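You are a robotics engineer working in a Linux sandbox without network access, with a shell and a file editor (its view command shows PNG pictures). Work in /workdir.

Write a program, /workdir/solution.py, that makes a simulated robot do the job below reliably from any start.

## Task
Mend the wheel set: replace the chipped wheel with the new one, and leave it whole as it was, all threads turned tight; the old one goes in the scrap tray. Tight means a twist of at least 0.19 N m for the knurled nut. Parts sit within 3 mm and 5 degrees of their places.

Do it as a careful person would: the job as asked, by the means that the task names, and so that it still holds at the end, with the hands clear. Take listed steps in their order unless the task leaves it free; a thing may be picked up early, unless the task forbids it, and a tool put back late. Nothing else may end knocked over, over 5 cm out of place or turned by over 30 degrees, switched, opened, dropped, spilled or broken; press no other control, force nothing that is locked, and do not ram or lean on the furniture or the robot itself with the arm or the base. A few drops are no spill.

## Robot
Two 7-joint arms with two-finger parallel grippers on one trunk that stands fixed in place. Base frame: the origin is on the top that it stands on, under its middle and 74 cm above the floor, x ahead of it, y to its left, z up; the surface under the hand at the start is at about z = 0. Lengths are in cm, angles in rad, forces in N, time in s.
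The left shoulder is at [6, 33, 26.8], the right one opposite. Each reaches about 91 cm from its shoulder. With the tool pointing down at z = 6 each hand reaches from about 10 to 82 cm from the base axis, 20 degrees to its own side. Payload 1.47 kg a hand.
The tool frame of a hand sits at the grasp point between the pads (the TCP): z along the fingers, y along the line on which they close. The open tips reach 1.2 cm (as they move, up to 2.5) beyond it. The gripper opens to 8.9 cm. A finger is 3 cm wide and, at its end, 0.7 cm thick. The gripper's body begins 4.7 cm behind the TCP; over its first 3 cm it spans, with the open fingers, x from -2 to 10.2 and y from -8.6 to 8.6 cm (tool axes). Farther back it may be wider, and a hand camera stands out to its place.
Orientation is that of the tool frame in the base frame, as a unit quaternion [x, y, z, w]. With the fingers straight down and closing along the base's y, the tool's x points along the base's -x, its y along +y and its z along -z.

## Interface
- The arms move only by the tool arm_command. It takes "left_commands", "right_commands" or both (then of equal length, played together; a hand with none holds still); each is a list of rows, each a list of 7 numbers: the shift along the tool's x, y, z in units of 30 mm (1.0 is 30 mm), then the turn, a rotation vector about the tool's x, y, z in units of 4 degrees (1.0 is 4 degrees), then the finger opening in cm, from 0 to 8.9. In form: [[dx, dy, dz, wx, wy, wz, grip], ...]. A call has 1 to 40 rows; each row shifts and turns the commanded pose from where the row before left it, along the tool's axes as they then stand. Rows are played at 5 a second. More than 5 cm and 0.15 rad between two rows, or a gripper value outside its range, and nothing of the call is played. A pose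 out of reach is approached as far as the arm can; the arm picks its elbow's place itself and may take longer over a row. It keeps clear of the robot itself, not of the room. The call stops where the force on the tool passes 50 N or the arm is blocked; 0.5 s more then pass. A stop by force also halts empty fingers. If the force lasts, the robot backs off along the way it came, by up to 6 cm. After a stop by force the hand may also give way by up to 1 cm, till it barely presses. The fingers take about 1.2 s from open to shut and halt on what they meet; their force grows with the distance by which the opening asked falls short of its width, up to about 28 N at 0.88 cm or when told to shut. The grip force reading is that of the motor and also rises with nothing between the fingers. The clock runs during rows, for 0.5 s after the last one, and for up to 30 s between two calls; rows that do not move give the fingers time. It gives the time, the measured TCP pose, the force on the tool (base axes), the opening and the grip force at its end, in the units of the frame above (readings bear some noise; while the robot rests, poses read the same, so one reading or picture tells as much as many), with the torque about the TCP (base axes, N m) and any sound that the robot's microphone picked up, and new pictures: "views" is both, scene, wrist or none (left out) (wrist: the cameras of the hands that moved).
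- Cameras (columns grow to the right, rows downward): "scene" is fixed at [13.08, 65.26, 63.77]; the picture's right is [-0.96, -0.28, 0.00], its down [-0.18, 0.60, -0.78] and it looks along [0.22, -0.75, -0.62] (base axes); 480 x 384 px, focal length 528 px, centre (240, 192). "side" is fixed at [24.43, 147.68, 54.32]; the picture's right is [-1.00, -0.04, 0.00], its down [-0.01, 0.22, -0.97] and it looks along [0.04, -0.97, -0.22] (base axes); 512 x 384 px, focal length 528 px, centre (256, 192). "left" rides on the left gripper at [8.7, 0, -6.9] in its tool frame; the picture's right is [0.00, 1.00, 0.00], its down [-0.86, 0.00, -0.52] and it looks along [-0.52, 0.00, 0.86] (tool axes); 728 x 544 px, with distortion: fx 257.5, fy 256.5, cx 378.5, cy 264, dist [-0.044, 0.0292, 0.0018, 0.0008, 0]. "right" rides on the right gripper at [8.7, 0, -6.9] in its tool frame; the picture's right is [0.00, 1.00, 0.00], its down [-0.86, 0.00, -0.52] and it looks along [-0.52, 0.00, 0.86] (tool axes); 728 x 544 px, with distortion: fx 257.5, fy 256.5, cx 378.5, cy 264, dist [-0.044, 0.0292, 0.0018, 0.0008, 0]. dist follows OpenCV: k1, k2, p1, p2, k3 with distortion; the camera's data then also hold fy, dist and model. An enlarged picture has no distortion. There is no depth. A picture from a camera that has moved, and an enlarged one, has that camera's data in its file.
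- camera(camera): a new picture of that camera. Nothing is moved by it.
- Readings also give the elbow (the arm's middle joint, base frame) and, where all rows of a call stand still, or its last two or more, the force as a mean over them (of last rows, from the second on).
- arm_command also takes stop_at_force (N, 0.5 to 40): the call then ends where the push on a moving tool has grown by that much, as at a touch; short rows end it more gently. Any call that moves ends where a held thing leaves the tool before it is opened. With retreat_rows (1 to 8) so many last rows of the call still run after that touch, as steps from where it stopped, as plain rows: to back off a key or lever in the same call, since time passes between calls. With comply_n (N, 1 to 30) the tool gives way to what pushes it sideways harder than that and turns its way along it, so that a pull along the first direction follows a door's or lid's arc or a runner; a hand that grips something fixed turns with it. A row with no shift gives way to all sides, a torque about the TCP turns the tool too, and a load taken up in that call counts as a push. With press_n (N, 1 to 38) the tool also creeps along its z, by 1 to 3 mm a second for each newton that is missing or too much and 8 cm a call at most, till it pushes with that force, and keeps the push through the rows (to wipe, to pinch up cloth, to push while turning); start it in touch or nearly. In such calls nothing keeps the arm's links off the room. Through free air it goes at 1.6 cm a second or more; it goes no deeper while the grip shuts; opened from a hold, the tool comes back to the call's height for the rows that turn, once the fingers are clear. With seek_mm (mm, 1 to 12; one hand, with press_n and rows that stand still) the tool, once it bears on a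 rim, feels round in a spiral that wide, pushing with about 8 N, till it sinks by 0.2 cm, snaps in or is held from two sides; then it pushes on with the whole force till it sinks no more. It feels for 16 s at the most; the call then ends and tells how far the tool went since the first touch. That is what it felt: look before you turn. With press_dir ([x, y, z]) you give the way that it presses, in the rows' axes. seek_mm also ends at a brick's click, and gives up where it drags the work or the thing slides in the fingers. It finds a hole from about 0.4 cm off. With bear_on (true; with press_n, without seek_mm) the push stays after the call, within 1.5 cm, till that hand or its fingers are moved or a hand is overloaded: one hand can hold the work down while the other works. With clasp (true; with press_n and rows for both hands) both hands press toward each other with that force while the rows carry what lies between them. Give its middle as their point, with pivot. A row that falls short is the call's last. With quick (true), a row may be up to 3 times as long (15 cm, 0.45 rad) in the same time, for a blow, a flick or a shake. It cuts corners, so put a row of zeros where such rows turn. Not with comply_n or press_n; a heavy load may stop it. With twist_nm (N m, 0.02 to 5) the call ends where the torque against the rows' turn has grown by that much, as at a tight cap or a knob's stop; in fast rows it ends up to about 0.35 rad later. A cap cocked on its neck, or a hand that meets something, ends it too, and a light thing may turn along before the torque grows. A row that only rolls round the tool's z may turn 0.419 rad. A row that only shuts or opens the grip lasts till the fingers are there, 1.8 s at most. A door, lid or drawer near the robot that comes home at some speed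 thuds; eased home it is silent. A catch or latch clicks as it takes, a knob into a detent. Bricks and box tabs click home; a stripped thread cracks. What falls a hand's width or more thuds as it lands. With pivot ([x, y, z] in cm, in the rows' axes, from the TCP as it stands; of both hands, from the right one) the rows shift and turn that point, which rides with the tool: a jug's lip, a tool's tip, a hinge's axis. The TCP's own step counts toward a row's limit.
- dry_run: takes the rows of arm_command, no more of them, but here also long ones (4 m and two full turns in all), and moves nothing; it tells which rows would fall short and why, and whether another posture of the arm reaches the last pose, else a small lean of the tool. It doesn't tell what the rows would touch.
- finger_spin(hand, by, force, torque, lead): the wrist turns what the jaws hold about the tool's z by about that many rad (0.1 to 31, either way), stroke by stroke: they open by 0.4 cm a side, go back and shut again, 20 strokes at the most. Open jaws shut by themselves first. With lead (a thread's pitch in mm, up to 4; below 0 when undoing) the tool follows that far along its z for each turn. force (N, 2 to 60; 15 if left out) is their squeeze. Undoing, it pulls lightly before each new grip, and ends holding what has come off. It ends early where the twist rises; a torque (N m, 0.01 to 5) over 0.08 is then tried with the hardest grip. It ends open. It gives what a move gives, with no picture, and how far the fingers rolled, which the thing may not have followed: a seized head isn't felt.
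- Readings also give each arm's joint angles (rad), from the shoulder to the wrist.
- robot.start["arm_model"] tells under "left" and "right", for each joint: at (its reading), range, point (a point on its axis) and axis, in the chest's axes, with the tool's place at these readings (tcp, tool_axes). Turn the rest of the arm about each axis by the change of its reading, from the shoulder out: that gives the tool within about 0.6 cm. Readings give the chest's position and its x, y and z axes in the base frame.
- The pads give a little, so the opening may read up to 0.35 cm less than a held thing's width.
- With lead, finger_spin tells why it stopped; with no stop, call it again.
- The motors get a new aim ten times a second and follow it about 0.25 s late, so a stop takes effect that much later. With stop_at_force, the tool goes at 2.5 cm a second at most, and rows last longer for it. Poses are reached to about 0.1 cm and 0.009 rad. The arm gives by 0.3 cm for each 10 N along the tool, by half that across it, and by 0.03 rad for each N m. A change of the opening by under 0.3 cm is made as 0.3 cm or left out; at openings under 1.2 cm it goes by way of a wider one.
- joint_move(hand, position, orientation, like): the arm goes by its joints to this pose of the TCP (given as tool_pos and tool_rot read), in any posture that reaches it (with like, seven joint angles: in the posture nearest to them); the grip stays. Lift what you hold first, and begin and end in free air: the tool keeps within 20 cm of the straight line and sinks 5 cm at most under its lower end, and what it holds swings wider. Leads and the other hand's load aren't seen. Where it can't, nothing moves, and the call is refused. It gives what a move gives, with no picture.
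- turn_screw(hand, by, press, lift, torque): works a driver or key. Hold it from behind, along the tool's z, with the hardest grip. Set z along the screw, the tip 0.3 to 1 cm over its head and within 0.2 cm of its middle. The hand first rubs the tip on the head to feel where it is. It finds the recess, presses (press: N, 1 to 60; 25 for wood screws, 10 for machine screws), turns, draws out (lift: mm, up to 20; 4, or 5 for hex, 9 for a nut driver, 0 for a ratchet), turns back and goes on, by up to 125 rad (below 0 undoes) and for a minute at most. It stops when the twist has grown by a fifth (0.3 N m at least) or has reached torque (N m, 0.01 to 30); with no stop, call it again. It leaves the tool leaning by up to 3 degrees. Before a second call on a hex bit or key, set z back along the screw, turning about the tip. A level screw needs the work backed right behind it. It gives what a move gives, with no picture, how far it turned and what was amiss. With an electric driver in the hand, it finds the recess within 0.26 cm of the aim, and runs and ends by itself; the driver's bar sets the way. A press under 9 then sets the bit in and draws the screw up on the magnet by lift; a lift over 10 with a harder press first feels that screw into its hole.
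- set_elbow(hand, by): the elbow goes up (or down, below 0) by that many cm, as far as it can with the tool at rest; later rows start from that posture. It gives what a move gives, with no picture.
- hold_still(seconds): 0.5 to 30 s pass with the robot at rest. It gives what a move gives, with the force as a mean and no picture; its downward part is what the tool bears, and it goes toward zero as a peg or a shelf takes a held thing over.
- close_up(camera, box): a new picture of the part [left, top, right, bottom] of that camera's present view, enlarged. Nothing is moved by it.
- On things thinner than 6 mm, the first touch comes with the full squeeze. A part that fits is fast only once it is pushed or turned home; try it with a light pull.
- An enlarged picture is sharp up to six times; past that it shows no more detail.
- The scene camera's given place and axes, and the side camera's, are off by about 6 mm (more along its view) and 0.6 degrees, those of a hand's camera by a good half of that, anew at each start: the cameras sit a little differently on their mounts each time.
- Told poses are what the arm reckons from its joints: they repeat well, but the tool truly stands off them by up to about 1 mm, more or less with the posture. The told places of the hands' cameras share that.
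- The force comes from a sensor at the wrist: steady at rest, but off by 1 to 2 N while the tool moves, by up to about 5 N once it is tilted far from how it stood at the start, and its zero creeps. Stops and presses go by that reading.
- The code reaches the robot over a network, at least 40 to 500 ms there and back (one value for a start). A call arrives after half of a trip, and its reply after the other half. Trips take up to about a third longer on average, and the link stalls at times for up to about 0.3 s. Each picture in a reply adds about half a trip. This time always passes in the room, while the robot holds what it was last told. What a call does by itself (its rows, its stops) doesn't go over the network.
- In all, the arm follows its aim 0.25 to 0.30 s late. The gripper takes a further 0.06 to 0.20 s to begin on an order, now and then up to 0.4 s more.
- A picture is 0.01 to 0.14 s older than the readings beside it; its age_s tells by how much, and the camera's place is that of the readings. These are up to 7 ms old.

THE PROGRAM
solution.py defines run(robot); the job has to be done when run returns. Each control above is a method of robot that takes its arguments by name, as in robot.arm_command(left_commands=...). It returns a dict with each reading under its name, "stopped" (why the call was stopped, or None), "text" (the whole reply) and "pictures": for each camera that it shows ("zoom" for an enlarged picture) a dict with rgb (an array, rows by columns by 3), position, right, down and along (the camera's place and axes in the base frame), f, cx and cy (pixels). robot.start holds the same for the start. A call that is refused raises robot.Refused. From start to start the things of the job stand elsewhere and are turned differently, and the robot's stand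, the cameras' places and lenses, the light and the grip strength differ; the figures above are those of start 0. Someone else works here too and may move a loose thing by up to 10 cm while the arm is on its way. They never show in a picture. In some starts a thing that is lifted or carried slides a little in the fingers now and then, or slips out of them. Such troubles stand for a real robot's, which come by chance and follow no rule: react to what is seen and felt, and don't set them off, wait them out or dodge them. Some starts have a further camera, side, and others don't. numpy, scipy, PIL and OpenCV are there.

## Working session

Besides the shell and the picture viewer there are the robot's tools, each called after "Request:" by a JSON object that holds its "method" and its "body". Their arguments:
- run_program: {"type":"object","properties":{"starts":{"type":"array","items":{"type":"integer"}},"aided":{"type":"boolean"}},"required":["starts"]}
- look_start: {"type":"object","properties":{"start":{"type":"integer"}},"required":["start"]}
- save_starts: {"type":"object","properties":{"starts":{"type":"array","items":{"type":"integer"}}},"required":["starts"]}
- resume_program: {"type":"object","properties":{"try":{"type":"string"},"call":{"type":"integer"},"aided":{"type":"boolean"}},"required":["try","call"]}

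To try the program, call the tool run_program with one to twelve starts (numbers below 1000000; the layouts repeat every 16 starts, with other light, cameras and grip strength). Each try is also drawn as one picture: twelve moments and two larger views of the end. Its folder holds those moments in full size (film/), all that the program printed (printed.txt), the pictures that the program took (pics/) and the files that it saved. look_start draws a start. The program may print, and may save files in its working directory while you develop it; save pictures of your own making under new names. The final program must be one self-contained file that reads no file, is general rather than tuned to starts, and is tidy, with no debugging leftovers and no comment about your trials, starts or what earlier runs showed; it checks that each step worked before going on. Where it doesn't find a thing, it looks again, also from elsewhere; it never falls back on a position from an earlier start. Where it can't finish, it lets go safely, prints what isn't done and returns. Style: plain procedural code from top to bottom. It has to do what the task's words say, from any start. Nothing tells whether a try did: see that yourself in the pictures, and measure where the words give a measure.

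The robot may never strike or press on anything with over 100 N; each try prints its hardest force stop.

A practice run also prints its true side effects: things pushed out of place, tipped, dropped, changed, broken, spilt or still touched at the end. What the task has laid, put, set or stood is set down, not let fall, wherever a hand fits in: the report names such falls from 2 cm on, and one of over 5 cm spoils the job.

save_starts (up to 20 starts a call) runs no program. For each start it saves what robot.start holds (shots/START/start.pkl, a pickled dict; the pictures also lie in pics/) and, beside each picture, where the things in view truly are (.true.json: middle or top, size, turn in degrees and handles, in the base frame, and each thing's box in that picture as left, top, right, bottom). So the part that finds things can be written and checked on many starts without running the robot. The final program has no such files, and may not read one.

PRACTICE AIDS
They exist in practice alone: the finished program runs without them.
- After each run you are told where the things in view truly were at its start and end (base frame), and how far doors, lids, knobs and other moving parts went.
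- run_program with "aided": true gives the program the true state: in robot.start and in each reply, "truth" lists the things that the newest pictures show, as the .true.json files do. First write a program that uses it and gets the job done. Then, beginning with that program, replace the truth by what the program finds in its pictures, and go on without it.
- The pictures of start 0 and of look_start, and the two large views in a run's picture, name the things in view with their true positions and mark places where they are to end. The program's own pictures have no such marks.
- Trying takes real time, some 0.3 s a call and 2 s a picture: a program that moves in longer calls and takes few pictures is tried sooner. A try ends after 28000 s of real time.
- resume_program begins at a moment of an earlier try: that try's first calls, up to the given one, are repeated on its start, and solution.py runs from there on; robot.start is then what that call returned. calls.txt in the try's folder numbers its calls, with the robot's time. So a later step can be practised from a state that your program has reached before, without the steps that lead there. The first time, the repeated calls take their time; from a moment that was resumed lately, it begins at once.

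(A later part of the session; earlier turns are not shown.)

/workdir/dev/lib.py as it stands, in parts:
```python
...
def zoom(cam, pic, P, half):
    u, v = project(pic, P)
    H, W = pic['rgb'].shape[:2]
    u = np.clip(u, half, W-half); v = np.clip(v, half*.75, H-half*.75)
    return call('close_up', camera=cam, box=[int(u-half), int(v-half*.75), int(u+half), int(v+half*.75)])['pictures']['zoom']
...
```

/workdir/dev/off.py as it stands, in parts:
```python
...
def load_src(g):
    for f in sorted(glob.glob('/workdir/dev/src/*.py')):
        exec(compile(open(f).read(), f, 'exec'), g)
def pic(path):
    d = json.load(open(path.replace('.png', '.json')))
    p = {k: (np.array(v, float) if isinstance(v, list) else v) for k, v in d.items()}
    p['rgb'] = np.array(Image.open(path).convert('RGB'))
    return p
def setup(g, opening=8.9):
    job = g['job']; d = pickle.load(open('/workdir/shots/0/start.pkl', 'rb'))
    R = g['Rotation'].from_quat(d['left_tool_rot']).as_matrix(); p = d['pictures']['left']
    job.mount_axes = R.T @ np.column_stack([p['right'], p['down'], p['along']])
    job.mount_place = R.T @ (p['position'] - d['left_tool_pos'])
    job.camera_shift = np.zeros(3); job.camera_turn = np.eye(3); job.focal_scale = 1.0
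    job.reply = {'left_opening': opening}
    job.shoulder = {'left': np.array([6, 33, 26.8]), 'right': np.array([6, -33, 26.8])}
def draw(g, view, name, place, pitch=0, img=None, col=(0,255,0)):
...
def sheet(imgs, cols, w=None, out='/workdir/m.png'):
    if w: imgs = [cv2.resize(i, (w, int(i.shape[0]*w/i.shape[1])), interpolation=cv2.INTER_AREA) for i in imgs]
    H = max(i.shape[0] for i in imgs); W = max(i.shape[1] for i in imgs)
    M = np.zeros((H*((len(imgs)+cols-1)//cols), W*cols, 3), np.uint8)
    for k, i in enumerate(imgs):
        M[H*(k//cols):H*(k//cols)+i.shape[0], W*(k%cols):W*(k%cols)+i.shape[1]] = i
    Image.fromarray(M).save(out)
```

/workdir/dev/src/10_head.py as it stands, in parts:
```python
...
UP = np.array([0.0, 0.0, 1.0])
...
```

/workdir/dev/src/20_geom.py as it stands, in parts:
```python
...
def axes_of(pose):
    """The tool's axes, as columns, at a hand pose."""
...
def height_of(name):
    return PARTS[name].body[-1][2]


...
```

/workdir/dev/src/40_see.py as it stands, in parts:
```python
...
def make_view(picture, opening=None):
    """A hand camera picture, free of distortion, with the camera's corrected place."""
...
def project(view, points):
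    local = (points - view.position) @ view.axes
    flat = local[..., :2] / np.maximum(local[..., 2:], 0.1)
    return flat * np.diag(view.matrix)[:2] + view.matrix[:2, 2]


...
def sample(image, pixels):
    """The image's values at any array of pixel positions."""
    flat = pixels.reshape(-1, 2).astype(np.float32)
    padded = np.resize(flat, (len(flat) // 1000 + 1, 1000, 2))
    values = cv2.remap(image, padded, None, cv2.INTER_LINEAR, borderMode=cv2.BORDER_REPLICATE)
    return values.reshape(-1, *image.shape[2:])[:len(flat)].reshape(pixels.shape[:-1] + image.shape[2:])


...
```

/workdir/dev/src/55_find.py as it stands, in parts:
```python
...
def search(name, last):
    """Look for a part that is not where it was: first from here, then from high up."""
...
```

View /workdir/m.png

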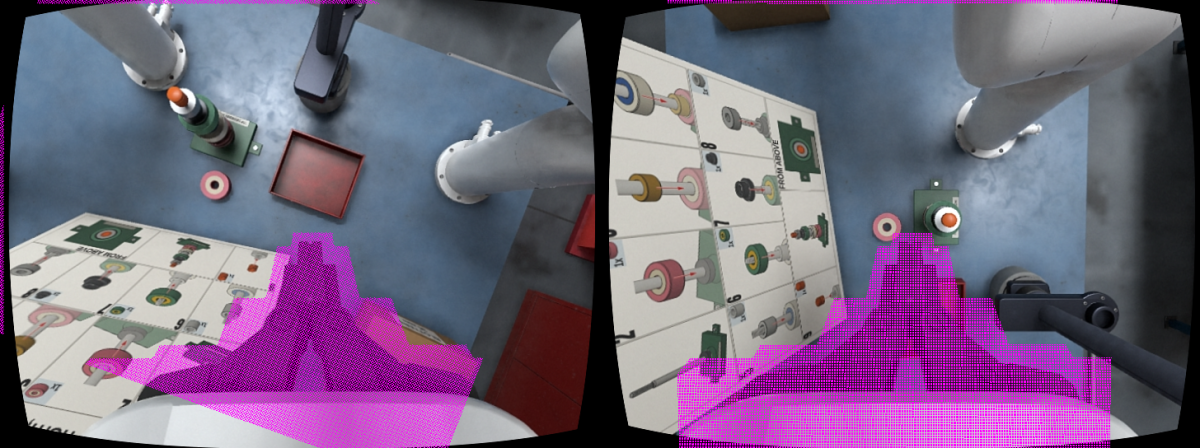

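```bash
cd /workdir; cat > dev/fk.py <<'E'
import sys; sys.path.insert(0,'/workdir/dev')
from off import *
load_src(globals())
M=pickle.load(open('/workdir/shots/0/start.pkl','rb'))['arm_model']['left']
C=np.array([0,0,26.81])
def fk(q):
    R=np.eye(3); t=np.zeros(3); pts=[]
    for a,at,p,ax in zip(q,M['at'],M['point'],M['axis']):
        p=np.array(p); pts.append(R@p+t+C)
        r=Rotation.from_rotvec((a-at)*np.array(ax)/np.linalg.norm(ax)).as_matrix()
        t=R@(p-r@p)+t; R=R@r
    return R@M['tcp']+t+C, R@np.array(M['tool_axes']).T, np.array(pts)
def solve(pose,known):
    def res(q):
        p,R,_=fk(q); return np.r_[p-pose[:3], 10*(R-axes_of(pose)).ravel(), 5*(q[[1,2,4,5,6]]-known)]
    best=min((optimize.least_squares(res,[j1,known[0],known[1],1.5,*known[2:]]) for j1 in (-1,0,1,2,-2)),key=lambda o:o.cost)
    return best.x, best.cost, fk(best.x)[2]
if __name__=='__main__':
    for pose,k in (([-5.37,-14.69,5.8,-199,45],[1.5,1.4,-.8,1.2,-1.4]),([21.26,-9.45,19.95,-106,45],[1,1.7,-1.1,.4,-.1]),([27.2,-23.7,2.5,-70,0],[-.8,2.5,.6,.9,-.4]),([9.42,-14.18,2.65,-201,45],[1.5,1.4,-.8,1.4,-1.7]),([9.94,5.05,3.05,-157,45],[1.5,1.3,-1,1.2,-1.4]),([20.35,-23.36,3.06,-170,45],[1.6,1.4,-.8,1.3,-1.5])):
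        q,c,P=solve(np.array(pose),np.array(k)); print(pose,q,round(c,2),'elbow',P[3],'wrist',P[5],'j7',P[6])
E
python3 dev/fk.py
```

```text
[-5.37, -14.69, 5.8, -199, 45] [ 0.397  1.514  1.424  1.902 -0.783  1.185 -1.401] 0.02 elbow [31.007 16.874 27.703] wrist [ 14.404 -13.602  22.373] j7 [  4.625 -18.15   16.404]
[21.26, -9.45, 19.95, -106, 45] [-0.756  1.022  1.704  2.61  -1.092  0.386 -0.099] 0.01 elbow [27.485 46.125 42.694] wrist [26.754 12.663 32.082] j7 [24.134  0.715 30.555]
[27.2, -23.7, 2.5, -70, 0] [-1.418 -0.832  2.501  1.614  0.604  0.898 -0.372] 0.03 elbow [ 5.378  8.316 43.439] wrist [ 22.249 -17.833  27.176] j7 [ 27.229 -23.607  17.492]
[9.42, -14.18, 2.65, -201, 45] [ 0.239  1.527  1.386  1.725 -0.764  1.42  -1.691] 0.04 elbow [33.266 21.056 27.127] wrist [ 27.739 -13.037  20.807] j7 [ 19.268 -17.906  13.292]
[9.94, 5.05, 3.05, -157, 45] [-0.899  1.529  1.24   2.73  -1.093  1.003 -1.222] 1.34 elbow [28.149 52.885 26.339] wrist [26.126 18.744 18.392] j7 [20.387  8.979 13.529]
[20.35, -23.36, 3.06, -170, 45] [ 0.219  1.6    1.422  1.474 -0.791  1.261 -1.47 ] 0.05 elbow [33.443 21.579 25.19 ] wrist [ 36.917 -12.965  19.942] j7 [ 30.856 -21.64   13.622]
```

```bash
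cd /workdir; cat >> dev/off.py <<'E'
def load_state(g, run):
    setup(g); st = pickle.load(open(run + '/state.pkl', 'rb'))
    for k, v in st.items(): setattr(g['job'], k, v)
def zooms(run):
    """(kind, name, file, printed line) for every close-up of a run"""
    import re
    fs = sorted(glob.glob(run + '/pics/*zoom.png'), key=lambda f: int(f.split('/')[-1].split('_')[0]))
    L = open(run + '/printed.txt' if not glob.glob(run + '/log.txt') else run + '/log.txt').read().split('\n'); out = []; k = 0; o = 8.9
    for i, l in enumerate(L):
        m = re.search(r' o ([0-9.]+) ', l)
        if m and l.startswith('#'): o = float(m.group(1))
        if l.startswith('#') and ' close_up' in l:
            m = re.match(r'\s+(inspect|gauge) ([a-z ]+?) (\[|shift)', L[i+1])
            if m: out.append((m.group(1), m.group(2), fs[k], L[i+1], o, l))
            k += 1
    return out
E
cat > dev/t5.py <<'E'
import sys, time, re; sys.path.insert(0,'/workdir/dev')
from off import *
load_src(globals())
run='runs/015_start23'; load_state(globals(),run)
imgs=[]
for kind,name,f,line,o,l in zooms(run):
    if kind=='inspect' and ('set_down' in l or 'pick_up' in l):
        v=make_view(pic(f),o); pl=np.array(re.search(r'\[([^]]*)\]',line).group(1).split(),float)
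        H=1.6 if name=='nut' else height_of(name)
        r=np.arange(0,3.0,0.005); a=np.linspace(0,2*np.pi,150)
        P=pl+H*UP+r[None,:,None]*np.stack([np.cos(a),np.sin(a),0*a],-1)[:,None]
        im=sample(v.rgb,project(v,P)); im=255*(im/255)**0.7
        g=np.median(np.linalg.norm(np.gradient(np.sqrt(im),axis=1),axis=-1),axis=0)
        pk=np.where((g==ndimage.maximum_filter1d(g,9))&(g>0.25*g.max()))[0]
        print(name,[(round(r[i],3),round(float(g[i]),2)) for i in pk])
        im=im.astype(np.uint8).copy()
        for x in range(0,600,20): im[-8-6*(x%100==0):,x]=(0,255,0)
        imgs.append(im)
        if name in('nut','flange','long spacer'): imgs.append(cv2.resize(draw(globals(),v,name,pl)[100:450,130:600],(268,200))[25:175])
sheet(imgs,2)
E
python3 dev/t5.py | sed 's/np.float64//g'
```

```text
cap [((0.95), 0.73)]
nut [((0.005), 0.08), ((0.035), 0.06), ((0.1), 0.07), ((0.14), 0.06), ((0.2), 0.06), ((0.235), 0.06), ((0.28), 0.06), ((0.32), 0.06), ((0.35), 0.07), ((0.39), 0.08), ((0.42), 0.08), ((0.515), 0.05), ((0.59), 0.09), ((0.72), 0.04), ((0.77), 0.04), ((0.825), 0.03), ((0.865), 0.03), ((1.595), 0.03), ((1.625), 0.03), ((1.685), 0.03), ((1.715), 0.03), ((1.82), 0.03), ((1.88), 0.03), ((1.965), 0.03), ((2.04), 0.03), ((2.095), 0.03), ((2.12), 0.02), ((2.15), 0.03), ((2.175), 0.03), ((2.27), 0.03), ((2.305), 0.03), ((2.345), 0.02), ((2.38), 0.02), ((2.435), 0.03), ((2.465), 0.03), ((2.515), 0.03), ((2.55), 0.03), ((2.6), 0.03), ((2.65), 0.03), ((2.7), 0.03), ((2.745), 0.03), ((2.82), 0.02), ((2.865), 0.02), ((2.915), 0.03)]
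flange [((0.78), 0.34), ((1.37), 0.95), ((1.87), 1.16)]
green wheel [((0.81), 1.12), ((0.935), 0.55), ((1.81), 0.49)]
long spacer [((0.015), 0.07), ((0.66), 0.06), ((0.775), 0.15), ((0.81), 0.15), ((0.87), 0.16), ((0.91), 0.08), ((1.6), 0.19)]
white wheel [((0.81), 1.16), ((0.95), 1.0), ((1.805), 0.94), ((2.805), 0.89)]
short spacer [((0.79), 0.38), ((0.85), 0.41), ((0.935), 0.18), ((1.555), 0.43), ((1.595), 0.59)]
chipped wheel [((0.81), 1.09)]
new wheel [((0.81), 1.04), ((0.935), 0.54), ((1.81), 0.47), ((2.73), 0.28), ((2.8), 0.46)]
```

View /workdir/m.png

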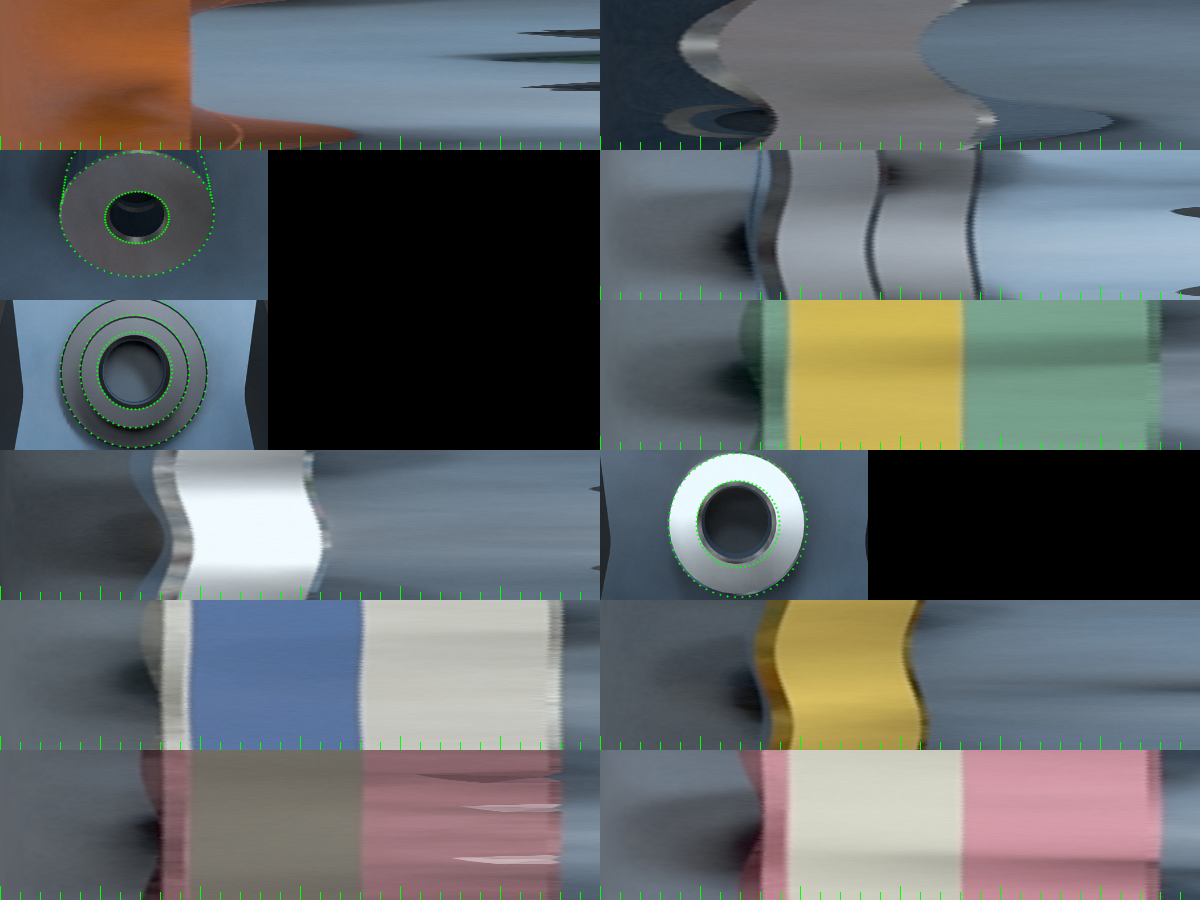

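```bash
cd /workdir; ls; ls dev dev/src; cat dev/src/10_head.py dev/src/20_geom.py dev/src/30_move.py
```

```text
dev
m.png
pics
runs
shots
solution.py
start0
dev:
base.py
build.sh
exp1.py
exp2.py
fk.py
lib.py
mont.py
off.py
pp.sh
src
t1.py
t2.py
t3.py
t4.py
t5.py
wrap.py

dev/src:
10_head.py
20_geom.py
30_move.py
40_see.py
50_survey.py
55_find.py
60_plan.py
70_hands.py
80_begin.py
"""Mend the wheel set: strip the spindle, scrap the chipped wheel, and rebuild with the new one.

The left arm does the work and sees through its own hand camera; the right arm waits aside.
Lengths are in cm.  A hand pose is [x, y, z, heading, lean]: the TCP, the compass direction in
degrees in which the fingers point, and their lean from straight down.  The place of a part is
the middle of its underside.
"""
from collections import namedtuple
from types import SimpleNamespace

import cv2
import numpy as np
from scipy import ndimage, optimize
from scipy.spatial.transform import Rotation

# body: stacked cylinders (radius, from, to); rings: radii of circles on the top face;
# colours: (radius, RGB) on the top face, to tell parts of one size apart;
# seat: height of the underside on the spindle; lean: how the hand takes it there.
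Part = namedtuple("Part", "body rings colours seat lean")
WHEEL, LABEL = [(2.8, 0.0, 1.6)], [1.82, 0.96]
PARTS = {
    "cap": Part([(0.95, 0.0, 1.5)], [], [], 14.3, 0),
    "nut": Part([(1.8, 0.0, 1.4)], [0.75], [], 12.5, 0),
    "flange": Part([(2.0, 0.0, 0.6), (1.4, 0.6, 1.6)], [0.96], [], 10.8, 45),
    "green wheel": Part(WHEEL, LABEL, [(2.3, (80, 130, 105)), (1.4, (180, 145, 40))], 9.2, 45),
    "long spacer": Part([(1.6, 0.0, 2.0)], [0.96], [(1.3, (170, 170, 175))], 7.2, 45),
    "white wheel": Part(WHEEL, LABEL, [(2.3, (175, 170, 160)), (1.4, (50, 75, 135))], 5.6, 45),
    "short spacer": Part([(1.6, 0.0, 1.2)], [0.96], [(1.3, (190, 145, 50))], 4.4, 45),
    "chipped wheel": Part(WHEEL, LABEL, [(2.3, (135, 80, 90)), (1.4, (90, 82, 70))], 2.8, 45),
    "new wheel": Part(WHEEL, LABEL, [(2.3, (190, 100, 125)), (1.4, (190, 175, 160))], 2.8, 45),
}
SPINDLE_TOP, SPINDLE_RADIUS = 15.4, 0.8
THREAD_PITCH = 0.175
TRAY_HALF, TRAY_RIM, TRAY_FLOOR = (6.5, 7.5), 2.8, 0.4
WIDE_OPEN = 8.9
OVERVIEWS = [(28, 8, 33, -160, 30), (21, -12, 33, -90, 30), (28, -22, 33, -130, 30), (24, 14, 33, -60, 20)]

UP = np.array([0.0, 0.0, 1.0])
CELL = 0.25
MAP_X, MAP_Y = np.meshgrid(np.arange(-20, 70, CELL), np.arange(-60, 50, CELL), indexing="ij")

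job = SimpleNamespace()


class Trouble(Exception):
    """A step did not work out."""


class Dropped(Trouble):
    """The part in the hand has slipped out."""


# ---------------------------------------------------------------- geometry

def axes_of(pose):
    """The tool's axes, as columns, at a hand pose."""
    heading, lean = np.radians(pose[3:5])
    level = np.array([np.cos(heading), np.sin(heading), 0.0])
    z = np.sin(lean) * level - np.cos(lean) * UP
    x = np.cos(lean) * level + np.sin(lean) * UP
    return np.column_stack([x, np.cross(z, x), z])


def at_height(pose, z):
    return np.array([pose[0], pose[1], z, pose[3], pose[4]])


def bearing(hand, point):
    """Compass direction from an arm's shoulder to a point."""
    shoulder = job.shoulder[hand]
    return np.degrees(np.arctan2(point[1] - shoulder[1], point[0] - shoulder[0]))


def tip_reach(opening):
    """How far the finger tips stand beyond the TCP."""
    return np.interp(opening, [0, 2, 3.2, 4, 5.6, 7, 8.9], [2.5, 2.47, 2.38, 2.3, 2.05, 1.75, 1.2])


def radius_of(name):
    return PARTS[name].body[0][0]


def height_of(name):
    return PARTS[name].body[-1][2]


def grip_width(name):
    return 2 * PARTS[name].body[-1][0]


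def grip_pose(name, place, heading, lean):
    """The pose that takes a part by its uppermost cylinder, as deep as its support allows."""
    pose = np.array([*place, heading, lean], float)
    axes = axes_of(pose)
    ahead = np.array([np.cos(np.radians(heading)), np.sin(np.radians(heading)), 0.0])
    rise = PARTS[name].body[-1][1] + 0.15 + 1.5 * np.sin(np.radians(lean))
    pose[:3] += rise * UP + 0.9 * lean / 45 * ahead - tip_reach(grip_width(name)) * axes[:, 2]
    return pose


def hand_boxes(opening):
    """Boxes (low corner, high corner) in the tool frame that enclose fingers and body."""
    pad, tip = opening / 2, tip_reach(opening)
    finger = [((-1.5, pad, tip - 1.5), (1.5, pad + 0.8, tip)),
              ((-1.5, pad, tip - 4.2), (1.5, pad + 1.5, tip - 1.2)),
              ((-1.3, pad - 0.3, tip - 5.8), (1.3, pad + 2.8, tip - 4.2)),
              ((-0.9, max(pad - 2, 0), tip - 9.5), (0.9, min(pad + 4.9, 8.8), tip - 5.8))]
    mirrored = [((a[0], -b[1], a[2]), (b[0], -a[1], b[2])) for a, b in finger]
    return np.array(finger + mirrored + [((-2.3, -4.9, -12.0), (3.0, 4.9, -4.7))])


# ---------------------------------------------------------------- moving

def tool_now(hand="left"):
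    return (np.array(job.reply[hand + "_tool_pos"], float),
            Rotation.from_quat(job.reply[hand + "_tool_rot"]).as_matrix())


def force():
    return np.array(job.reply["left_force"], float)


def waypoints(start, end, step):
    count = max(np.linalg.norm(end[:3] - start[:3]) / step, np.linalg.norm(end[3:] - start[3:]) / 6.5, 1)
    return list(np.linspace(start, end, int(np.ceil(count)) + 1)[1:])


def rows_through(aim, poses, openings):
    """The rows of arm_command that lead from the commanded pose through these poses."""
    rows, (point, axes) = [], aim
    for pose, opening in zip(poses, np.broadcast_to(openings, len(poses))):
        turn = Rotation.from_matrix(axes.T @ axes_of(pose)).as_rotvec(degrees=True)
        rows.append(np.round([*((pose[:3] - point) @ axes / 3), *(turn / 4), opening], 7).tolist())
        point, axes = pose[:3], axes_of(pose)
    return rows


def play(poses, openings=None, **options):
    """Run the left hand through poses and keep track of its aim.  False if it was stopped."""
    rows = rows_through(job.aim, poses, job.opening if openings is None else openings)
    job.opening = rows[-1][-1]
    for first in range(0, len(rows), 40):
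        batch = poses[first:first + 40]
        job.reply = job.robot.arm_command(left_commands=rows[first:first + 40], **options)
        finished = not job.reply["stopped"] and "out of reach" not in job.reply["text"]
        if finished:
            job.pose, job.aim = batch[-1], (batch[-1][:3], axes_of(batch[-1]))
        else:
            follow_stop([job.pose] + batch)
        if job.held and not grips(job.held):
            raise Dropped(f"the {job.held} slipped out of the hand")
        if not finished:
            return False
    return True


def grips(name):
    return abs(job.reply["left_opening"] - grip_width(name) + 0.05) < 0.35


def follow_stop(route):
    """Find how far along its route the hand got."""
    point, axes = tool_now()
    fine = np.vstack([np.linspace(a, b, 40) for a, b in zip(route, route[1:])])
    job.pose = min(fine, key=lambda pose: np.linalg.norm(pose[:3] - point)
                   + 5 * np.linalg.norm(axes_of(pose) - axes))
    if "on the row's line" in job.reply["text"]:
        job.aim = job.pose[:3], axes_of(job.pose)
    else:
        job.aim = point, axes
        job.pose = np.array([*point, *job.pose[3:]])


def move(*targets, step=3.5, **options):
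    """Go straight from target to target.  False if the hand was stopped."""
    poses = [job.pose]
    for target in targets:
        poses += waypoints(poses[-1], np.array(target, float), step)
    return play(poses[1:], **options)


def trim_aim():
    """In free air the readings show how far the record of the aim has drifted."""
    (point, axes), (aim_point, aim_axes) = tool_now(), job.aim
    turn = Rotation.from_matrix(aim_axes.T @ axes).as_rotvec()
    job.aim = (aim_point + 0.4 * (point - aim_point),
               aim_axes @ Rotation.from_rotvec(0.4 * turn).as_matrix())


def set_fingers(opening):
    job.opening = opening
    job.reply = job.robot.arm_command(left_commands=[[0, 0, 0, 0, 0, 0, float(opening)]])


def in_reach(*targets):
    poses = [job.pose]
    for target in targets:
        count = max(np.linalg.norm(target[:3] - poses[-1][:3]) / 10,
                    np.linalg.norm(target[3:] - poses[-1][3:]) / 25, 1)
        poses += list(np.linspace(poses[-1], target, int(np.ceil(count)) + 1)[1:])
    rows = rows_through(job.aim, poses[1:], job.opening)
    return "every row is in reach" in job.robot.dry_run(left_commands=rows)["text"]


def park_right_arm():
    """Swing the right arm out to its own side, high over everything."""
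    point, axes = tool_now("right")
    start = np.array([*point, np.degrees(np.arctan2(axes[1, 0], axes[0, 0])), 0])
    aside = np.array([*job.shoulder["right"][:2] + [8, -55], 45])
    unwind = 50 * np.sign(job.reply["right_joint angles"][6])
    end = np.array([*aside, start[3] + bearing("right", aside) - bearing("right", point) + unwind, 0])
    poses = waypoints(start, at_height(start, 45), 3.5) + waypoints(at_height(start, 45), end, 3.5)
    job.reply = job.robot.arm_command(right_commands=rows_through((point, axes), poses, WIDE_OPEN))
```

```bash
cd /workdir; cat dev/src/40_see.py dev/src/50_survey.py
```

```text
# ---------------------------------------------------------------- pictures

def make_view(picture, opening=None):
    """A hand camera picture, free of distortion, with the camera's corrected place."""
    matrix = np.array([[picture["f"], 0, picture["cx"]],
                       [0, picture.get("fy", picture["f"]), picture["cy"]], [0, 0, 1]])
    rgb = np.ascontiguousarray(picture["rgb"])
    if "dist" in picture:
        rgb = cv2.undistort(rgb, matrix, np.array(picture["dist"], float))
    matrix[:2, :2] *= job.focal_scale
    told = np.column_stack([picture["right"], picture["down"], picture["along"]])
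    tool_axes = told @ job.mount_axes.T
    return SimpleNamespace(
        rgb=rgb.astype(np.float32), matrix=matrix,
        position=picture["position"] + told @ job.camera_shift, axes=told @ job.camera_turn,
        tool=picture["position"] - tool_axes @ job.mount_place, tool_axes=tool_axes,
        opening=job.reply["left_opening"] if opening is None else opening, slopes={})


def project(view, points):
    local = (points - view.position) @ view.axes
    flat = local[..., :2] / np.maximum(local[..., 2:], 0.1)
    return flat * np.diag(view.matrix)[:2] + view.matrix[:2, 2]


def on_plane(view, pixel, z):
    """The point at height z that shows at this pixel."""
    ray = view.axes @ np.linalg.solve(view.matrix, [pixel[0], pixel[1], 1.0])
    return view.position + ray * (z - view.position[2]) / min(ray[2], -1e-3)


def sample(image, pixels):
    """The image's values at any array of pixel positions."""
    flat = pixels.reshape(-1, 2).astype(np.float32)
    padded = np.resize(flat, (len(flat) // 1000 + 1, 1000, 2))
    values = cv2.remap(image, padded, None, cv2.INTER_LINEAR, borderMode=cv2.BORDER_REPLICATE)
    return values.reshape(-1, *image.shape[2:])[:len(flat)].reshape(pixels.shape[:-1] + image.shape[2:])


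def in_sight(view, points, margin=0.0):
    """Which points lie in the picture and are not hidden by the hand."""
    pixels = project(view, points)
    seen = np.all((pixels > 4) & (pixels < np.array(view.rgb.shape[1::-1]) - 5), axis=-1)
    eye = (view.position - view.tool) @ view.tool_axes
    rays = (points - view.position) @ view.tool_axes + 1e-9
    for low, high in hand_boxes(view.opening):
        a, b = (low - margin - eye) / rays, (high + margin - eye) / rays
        enter, leave = np.minimum(a, b).max(axis=-1), np.maximum(a, b).min(axis=-1)
        seen &= (enter > leave) | (enter > 1) | (leave < 0)
    return seen


def behind_cylinder(eye, points, radius, low, high):
    """Which points a cylinder round the z axis hides from an eye above it."""
    rays = points - eye
    enter, leave = [np.clip((z - eye[2]) / np.minimum(rays[..., 2], -1e-6), 0, 1) for z in (high, low)]
    nearest = -(rays[..., :2] @ eye[:2]) / ((rays[..., :2] ** 2).sum(-1) + 1e-9)
    passing = eye[:2] + np.clip(nearest, enter, leave)[..., None] * rays[..., :2]
    return (enter < 0.999) & (np.linalg.norm(passing, axis=-1) < radius)


def outline(name, eye, count=60):
    """Points and tangents of the edges that a part shows to an eye, all in the part's frame."""
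    angles = np.linspace(0, 2 * np.pi, count, endpoint=False)
    out = np.column_stack([np.cos(angles), np.sin(angles), 0 * angles])
    around = np.cross(UP, out)
    part = PARTS[name]
    points = [ring * out + height_of(name) * UP for ring in part.rings]
    tangents = [around] * len(points)
    for radius, low, high in part.body:
        facing = out @ eye > radius
        points += [radius * out + high * UP, radius * out[facing] + low * UP]
        tangents += [around, around[facing]]
        if np.hypot(*eye[:2]) > 3 * radius:
            spread = np.arccos(radius / np.hypot(*eye[:2]))
            for side in np.arctan2(eye[1], eye[0]) + np.array([-spread, spread]):
                levels = np.linspace(low, high, count // 6 + 2)[1:-1, None]
                points.append(radius * np.array([np.cos(side), np.sin(side), 0]) + levels * UP)
                tangents.append(np.tile(UP, (len(levels), 1)))
    points, tangents = np.vstack(points), np.vstack(tangents)
    radius, low, high = part.body[-1]
    shown = ~behind_cylinder(eye, points, radius - 0.02, low, high)
    return points[shown], tangents[shown]


def edge_normals(view, points, tangents):
    along = project(view, points + 0.01 * tangents) - project(view, points)
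    return along[..., ::-1] * [1, -1] / np.linalg.norm(along, axis=-1, keepdims=True)


def colour_slopes(view, blur):
    """Horizontal and vertical derivative of each colour, with dark tones stretched."""
    if blur not in view.slopes:
        image = cv2.GaussianBlur(np.sqrt(view.rgb + 4), (0, 0), blur)
        view.slopes[blur] = [cv2.Sobel(image, cv2.CV_32F, *order) * blur / 8 for order in ((1, 0), (0, 1))]
    return view.slopes[blur]


def edge_strength(slopes, pixels, normals):
    """How clearly an edge with the given normal runs through each pixel, and how steep it is."""
    du, dv = sample(slopes[0], pixels), sample(slopes[1], pixels)
    across = np.linalg.norm(du * normals[..., :1] + dv * normals[..., 1:], axis=-1)
    along = np.linalg.norm(du * normals[..., 1:] - dv * normals[..., :1], axis=-1)
    steep = np.maximum(across - 1.5 * along, 0)
    return steep / (across + 0.12), steep


def best_place(view, name, places, blur):
    """Of many places, the one where the picture shows the part's outline best, and that score."""
    middle = places.mean(axis=0)
    points, tangents = outline(name, view.position - middle, 36)
    shown = in_sight(view, middle + points)
    if shown.sum() < 12:
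        return middle, 0.0
    normals = edge_normals(view, middle + points[shown], tangents[shown])
    pixels = project(view, places[:, None] + points[shown])
    scores = edge_strength(colour_slopes(view, blur), pixels, normals)[0].mean(axis=1)
    return places[scores.argmax()], scores.max()


def fit_outline(view, name, place, slack):
    """Refine a part's place on the edges nearest to its outline.

    slack gives the freedom in x, y, z and in pitch (rad, about the tool's y).
    Returns the place, the pitch and the share of the outline that lies on edges.
    """
    scale = view.matrix[0, 0] / np.linalg.norm(place - view.position)
    slopes = colour_slopes(view, max(0.8, 0.018 * scale))
    points, tangents = outline(name, view.position - place)
    shown = in_sight(view, place + points, 0.03)
    if shown.sum() < 20:
        return place, 0.0, 0.0
    middle = height_of(name) / 2 * UP
    points, slack = points[shown] - middle, np.array(slack)
    normals = edge_normals(view, place + middle + points, tangents[shown])

    def pixels_at(change):
        turn = Rotation.from_rotvec(change[3] * view.tool_axes[:, 1])
        return project(view, place + middle + change[:3] + turn.apply(points))

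    change = np.zeros(4)
    for window in (0.16, 0.12, 0.08, 0.06, 0.05, 0.05):
        window = max(window * scale, 1.5)
        steps = np.linspace(-window, window, 41)
        pixels = pixels_at(change)
        clear, steep = edge_strength(slopes, pixels[:, None] + steps[:, None] * normals[:, None],
                                     normals[:, None])
        peaks = steep * (steep == ndimage.maximum_filter1d(steep, 7, axis=1))
        peaks[:, [0, -1]] = 0
        pick = (np.sqrt(peaks) * np.exp(-(steps / window) ** 2)).argmax(axis=1)
        weight = clear[np.arange(len(pick)), pick] * (pick > 0)
        rates = np.column_stack([((pixels_at(change + 0.01 * unit) - pixels) * normals).sum(-1) / 0.01
                                 for unit in np.eye(4)])
        step = np.zeros(4)
        for _ in range(5):
            miss = (steps[pick] - rates @ step) / window
            trust = weight ** 2 / (1 + (3 * miss) ** 2) / window ** 2
            step = np.linalg.solve(rates.T * trust @ rates + np.diag(slack ** -2.0),
                                   rates.T * trust @ steps[pick] - change / slack ** 2)
        change += step
    return place + change[:3], change[3], np.mean((weight > 0.3) & (np.abs(miss) < 0.6))


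def full_view():
    return make_view(job.robot.camera(camera="left")["pictures"]["left"])


def close_view(point, half_width):
    """An enlarged picture that reaches half_width above and below a point."""
    tool, axes = tool_now()
    camera = axes @ job.mount_axes
    local = (point - tool - axes @ job.mount_place) @ camera - job.camera_shift
    lens = job.robot.start["pictures"]["left"]
    size = np.array(lens["rgb"].shape[1::-1])
    half = np.clip(lens["f"] * half_width / local[2] * np.linalg.norm(local) / local[2], 45, size[1] / 2 - 2)
    half = np.array([half * size[0] / size[1], half])
    middle = np.clip(lens["f"] * local[:2] / local[2] + [lens["cx"], lens["cy"]], half, size - half)
    box = [int(v) for v in (*(middle - half), *(middle + half))]
    return make_view(job.robot.close_up(camera="left", box=box)["pictures"]["zoom"])


# ---------------------------------------------------------------- getting to know the bench

def map_points(z):
    return np.stack([MAP_X, MAP_Y, np.full(MAP_X.shape, float(z))], axis=-1)


def map_distance(point):
    return np.hypot(MAP_X - point[0], MAP_Y - point[1])


def ring(place, radii, count=24):
    angles = np.linspace(0, 2 * np.pi, count, endpoint=False)
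    out = np.column_stack([np.cos(angles), np.sin(angles), 0 * angles])
    return np.vstack([place + radius * out for radius in radii])


def tint(rgb):
    """Colour apart from brightness, as the logarithms of red and of blue against green."""
    return np.log((rgb[..., [0, 2]] + 6) / (rgb[..., 1:2] + 6))


def has_hue(rgb, hue, spread, saturation):
    hsv = cv2.cvtColor((rgb / 255).astype(np.float32).reshape(-1, 1, 3), cv2.COLOR_RGB2HSV).reshape(rgb.shape)
    return ((np.abs((hsv[..., 0] - hue + 180) % 360 - 180) < spread)
            & (hsv[..., 1] > saturation) & (hsv[..., 2] > 0.06))


def is_bench(rgb):
    """Lights and shadows weaken or deepen the bench's tint but keep its direction."""
    colour = tint(rgb)
    share = colour @ job.bench_tint / (job.bench_tint @ job.bench_tint)
    stray = np.linalg.norm(colour - share[..., None] * job.bench_tint, axis=-1)
    return (share > 0.33) & (share < 2.2) & (stray < 0.13) & (rgb.max(axis=-1) > 35)


def learn_bench(views):
    """The bench's tint is the prevailing one in front of the robot."""
    points = map_points(0)[map_distance((20, 0)) < 25]
    colours = np.vstack([tint(sample(view.rgb, project(view, points[in_sight(view, points, 0.3)])))
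                         for view in views])
    job.bench_tint = np.median(colours, axis=0)
    for _ in range(3):
        near = np.linalg.norm(colours - job.bench_tint, axis=1)
        job.bench_tint = np.median(colours[near < np.median(near)], axis=0)


def share_of(views, points, test):
    """The share of the visible points whose colour passes a test."""
    hits = [test(sample(view.rgb, project(view, points)))[in_sight(view, points)] for view in views]
    return np.concatenate(hits).sum() / max(sum(map(len, hits)), 1)


def find_spindle(views):
    """An orange cap, high over a green plate that has bare bench around it."""
    def orange(rgb):
        return has_hue(rgb, 20, 14, 0.45)

    def green(rgb):
        return has_hue(rgb, 145, 40, 0.15)

    cap_height = PARTS["cap"].seat + 1.0
    best, best_score = None, 0.08
    for view in views:
        mask = cv2.morphologyEx(orange(view.rgb).astype(np.uint8), cv2.MORPH_OPEN, np.ones((3, 3)))
        _, _, stats, middles = cv2.connectedComponentsWithStats(mask)
        for area, middle in zip(stats[1:, cv2.CC_STAT_AREA], middles[1:]):
            foot = on_plane(view, middle, cap_height) * [1, 1, 0]
            if 40 < area < 2500:
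                score = (share_of(views, ring(foot + cap_height * UP, [0.3]), orange) ** 2
                         * share_of(views, ring(foot + 1.2 * UP, [3.6, 4.1]), green)
                         * share_of(views, ring(foot, [9, 10]), is_bench))
                if score > best_score:
                    best, best_score = foot, score
    return best


def tray_frame(tray, x, y):
    """Coordinates along the tray's sides, for a tray given as (x, y, turn)."""
    cos, sin = np.cos(tray[2]), np.sin(tray[2])
    return cos * (x - tray[0]) + sin * (y - tray[1]), cos * (y - tray[1]) - sin * (x - tray[0])


def tray_distance(tray, x, y):
    """How far outside the tray's rim a point is; below zero inside."""
    a, b = tray_frame(tray, x, y)
    return np.maximum(np.abs(a) - TRAY_HALF[0], np.abs(b) - TRAY_HALF[1])


def find_tray(views):
    """The dark red rectangle of the tray's size with bench around it, as (x, y, turn)."""
    points = map_points(TRAY_RIM - 0.8)
    evidence, counts = np.zeros(MAP_X.shape), np.zeros(MAP_X.shape)
    for view in views:
        seen = in_sight(view, points, 0.3)
        red = has_hue(sample(view.rgb, project(view, points)), 358, 16, 0.45)
        evidence += seen * np.where(red, 1.0, -1.0)
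        counts += seen
    evidence = (evidence / np.maximum(counts, 1)).astype(np.float32)
    x, y = np.meshgrid(*[np.arange(-13, 13.01, CELL)] * 2, indexing="ij")
    best, best_score = None, 0.55
    for turn in np.radians(np.arange(-90, 90, 5)):
        outside = tray_distance((0, 0, turn), x, y)
        inner, border = outside < 0, (outside > 0.5) & (outside < 3)
        scores = cv2.filter2D(evidence, -1, (inner / inner.sum() - border / border.sum()).astype(np.float32) / 2)
        cell = np.unravel_index(scores.argmax(), scores.shape)
        if scores[cell] > best_score:
            best, best_score = np.array([MAP_X[cell], MAP_Y[cell], turn]), scores[cell]
    return best


def map_clutter(views):
    """Heights to keep over whatever is neither bare bench nor a thing of the job.

    Such things are taken to rise steeply from their edges, as the propped leaflet does.
    """
    points = map_points(0)
    bare, covered = np.zeros(MAP_X.shape, bool), np.zeros(MAP_X.shape, bool)
    for view in views:
        eye, around = view.position - job.spindle, points - job.spindle
        seen = (in_sight(view, points, 0.4) & ~behind_cylinder(eye, around, 3.2, 2, 11)
                & ~behind_cylinder(eye, around, 2.3, 11, 16.3))
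        bench = is_bench(sample(cv2.GaussianBlur(view.rgb, (0, 0), 1.2), project(view, points)))
        bare |= seen & bench
        covered |= seen & ~bench
    others = tray_distance(job.tray, MAP_X, MAP_Y) > 2.5
    for name, place in job.lying.items():
        others &= map_distance(place) > radius_of(name) + 1.2
    sure, likely = [ndimage.binary_opening(mask & others, np.ones((4, 4))) for mask in (~bare, ~bare | covered)]
    taken = ndimage.binary_propagation(sure, mask=likely)
    heights = np.minimum(2 + 1.6 * CELL * ndimage.distance_transform_edt(taken), 28) * taken
    heights[map_distance(job.spindle) < 8.5] = 1.8 * taken[map_distance(job.spindle) < 8.5]
    for foot in (np.zeros(2), job.shoulder["left"], job.shoulder["right"]):
        heights[map_distance(foot) < 6] = 30
    job.clutter = heights.astype(np.float32)


def sight_cap(view, guess, spread):
    """The cap's middle in the camera's own axes, or None."""
    steps = np.arange(-spread, spread, 0.08)
    places = guess + np.stack(np.meshgrid(steps, steps, [0.0]), axis=-1).reshape(-1, 3)
    place, _ = best_place(view, "cap", places, 4)
    place, _, support = fit_outline(view, "cap", place, [1, 1, 1, 1e-4])
    return (place + height_of("cap") / 2 * UP - view.position) @ view.axes if support > 0.6 else None


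def solve_camera(sightings):
    """Find the spindle and the errors of the camera's mount and lens from views of the cap."""
    middle = PARTS["cap"].seat + height_of("cap") / 2

    def misses(unknown):
        cap, shift, turn, scale = unknown[:3], unknown[3:6], unknown[6:9], 1 + unknown[9]
        out = [shift / 0.4, turn / 0.006, [unknown[9] / 0.01, (cap[2] - middle) / 0.1]]
        for view, seen in sightings:
            local = ((cap - view.position) @ view.axes - shift) @ Rotation.from_rotvec(turn).as_matrix()
            out += [(local[:2] / local[2] * scale * seen[2] - seen[:2]) / 0.025,
                    [(local[2] / scale - seen[2]) / (0.005 * seen[2])]]
        return np.concatenate(out)

    fit = optimize.least_squares(misses, [*job.spindle[:2], middle] + [0] * 7, loss="soft_l1")
    if np.median(np.abs(fit.fun)) > 1.5:
        raise Trouble("the views of the cap do not agree")
    job.spindle = fit.x[:3] * [1, 1, 0]
    job.camera_shift, job.focal_scale = fit.x[3:6], 1 + fit.x[9]
    job.camera_turn = Rotation.from_rotvec(fit.x[6:9]).as_matrix()


def calibrate():
    """Look at the cap from all round, since the camera sits a little off its told place."""
    guess = job.spindle + PARTS["cap"].seat * UP
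    outward = bearing("left", guess)
    poses = [job.pose] + [grip_pose("new wheel", guess + 3 * UP, outward + turn, 45) for turn in (-80, -35)]
    poses += [np.array([*guess[:2], 21, outward + turn, 0]) for turn in (150, 75, 0)]
    sightings = []
    job.opening = WIDE_OPEN
    for pose in poses:
        if pose is poses[0] or travel(pose):
            view = close_view(guess + UP, 2.4)
            seen = sight_cap(view, guess, 1.3)
            if seen is not None:
                sightings.append((view, seen))
    if len(sightings) < 4:
        raise Trouble("the cap on the spindle could not be made out")
    solve_camera(sightings)


def overview(poses):
    """Pictures of the bench from high up, with the fingers shut to keep them out of view."""
    pictures = []
    for pose in poses:
        pose = np.array(pose, float)
        route = [at_height(job.pose, max(job.pose[2], pose[2])), pose]
        if in_reach(*route):
            move(route[0])
            job.opening = 0.0
            move(pose)
            trim_aim()
            pictures.append((job.robot.camera(camera="left")["pictures"]["left"], 0.0))
    return pictures


def survey():
    """Find the wheel set, the tray and the new wheel, and map what else stands on the bench."""
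    pictures = []
    for poses in (OVERVIEWS[:2], OVERVIEWS[2:]):
        pictures += overview(poses)
        views = [make_view(*picture) for picture in pictures]
        learn_bench(views)
        job.spindle, job.tray = find_spindle(views), find_tray(views)
        if job.spindle is not None and job.tray is not None:
            break
    else:
        raise Trouble("the wheel set or the scrap tray was not found")
    job.mounted = [name for name in reversed(PARTS) if name != "new wheel"]
    map_clutter(views)
    calibrate()
    views = [make_view(*picture) for picture in pictures]
    job.tray = find_tray(views)
    place = spot_part("new wheel", views, np.ones(MAP_X.shape, bool))
    if place is not None:
        job.lying["new wheel"] = place
    map_clutter(views)
```

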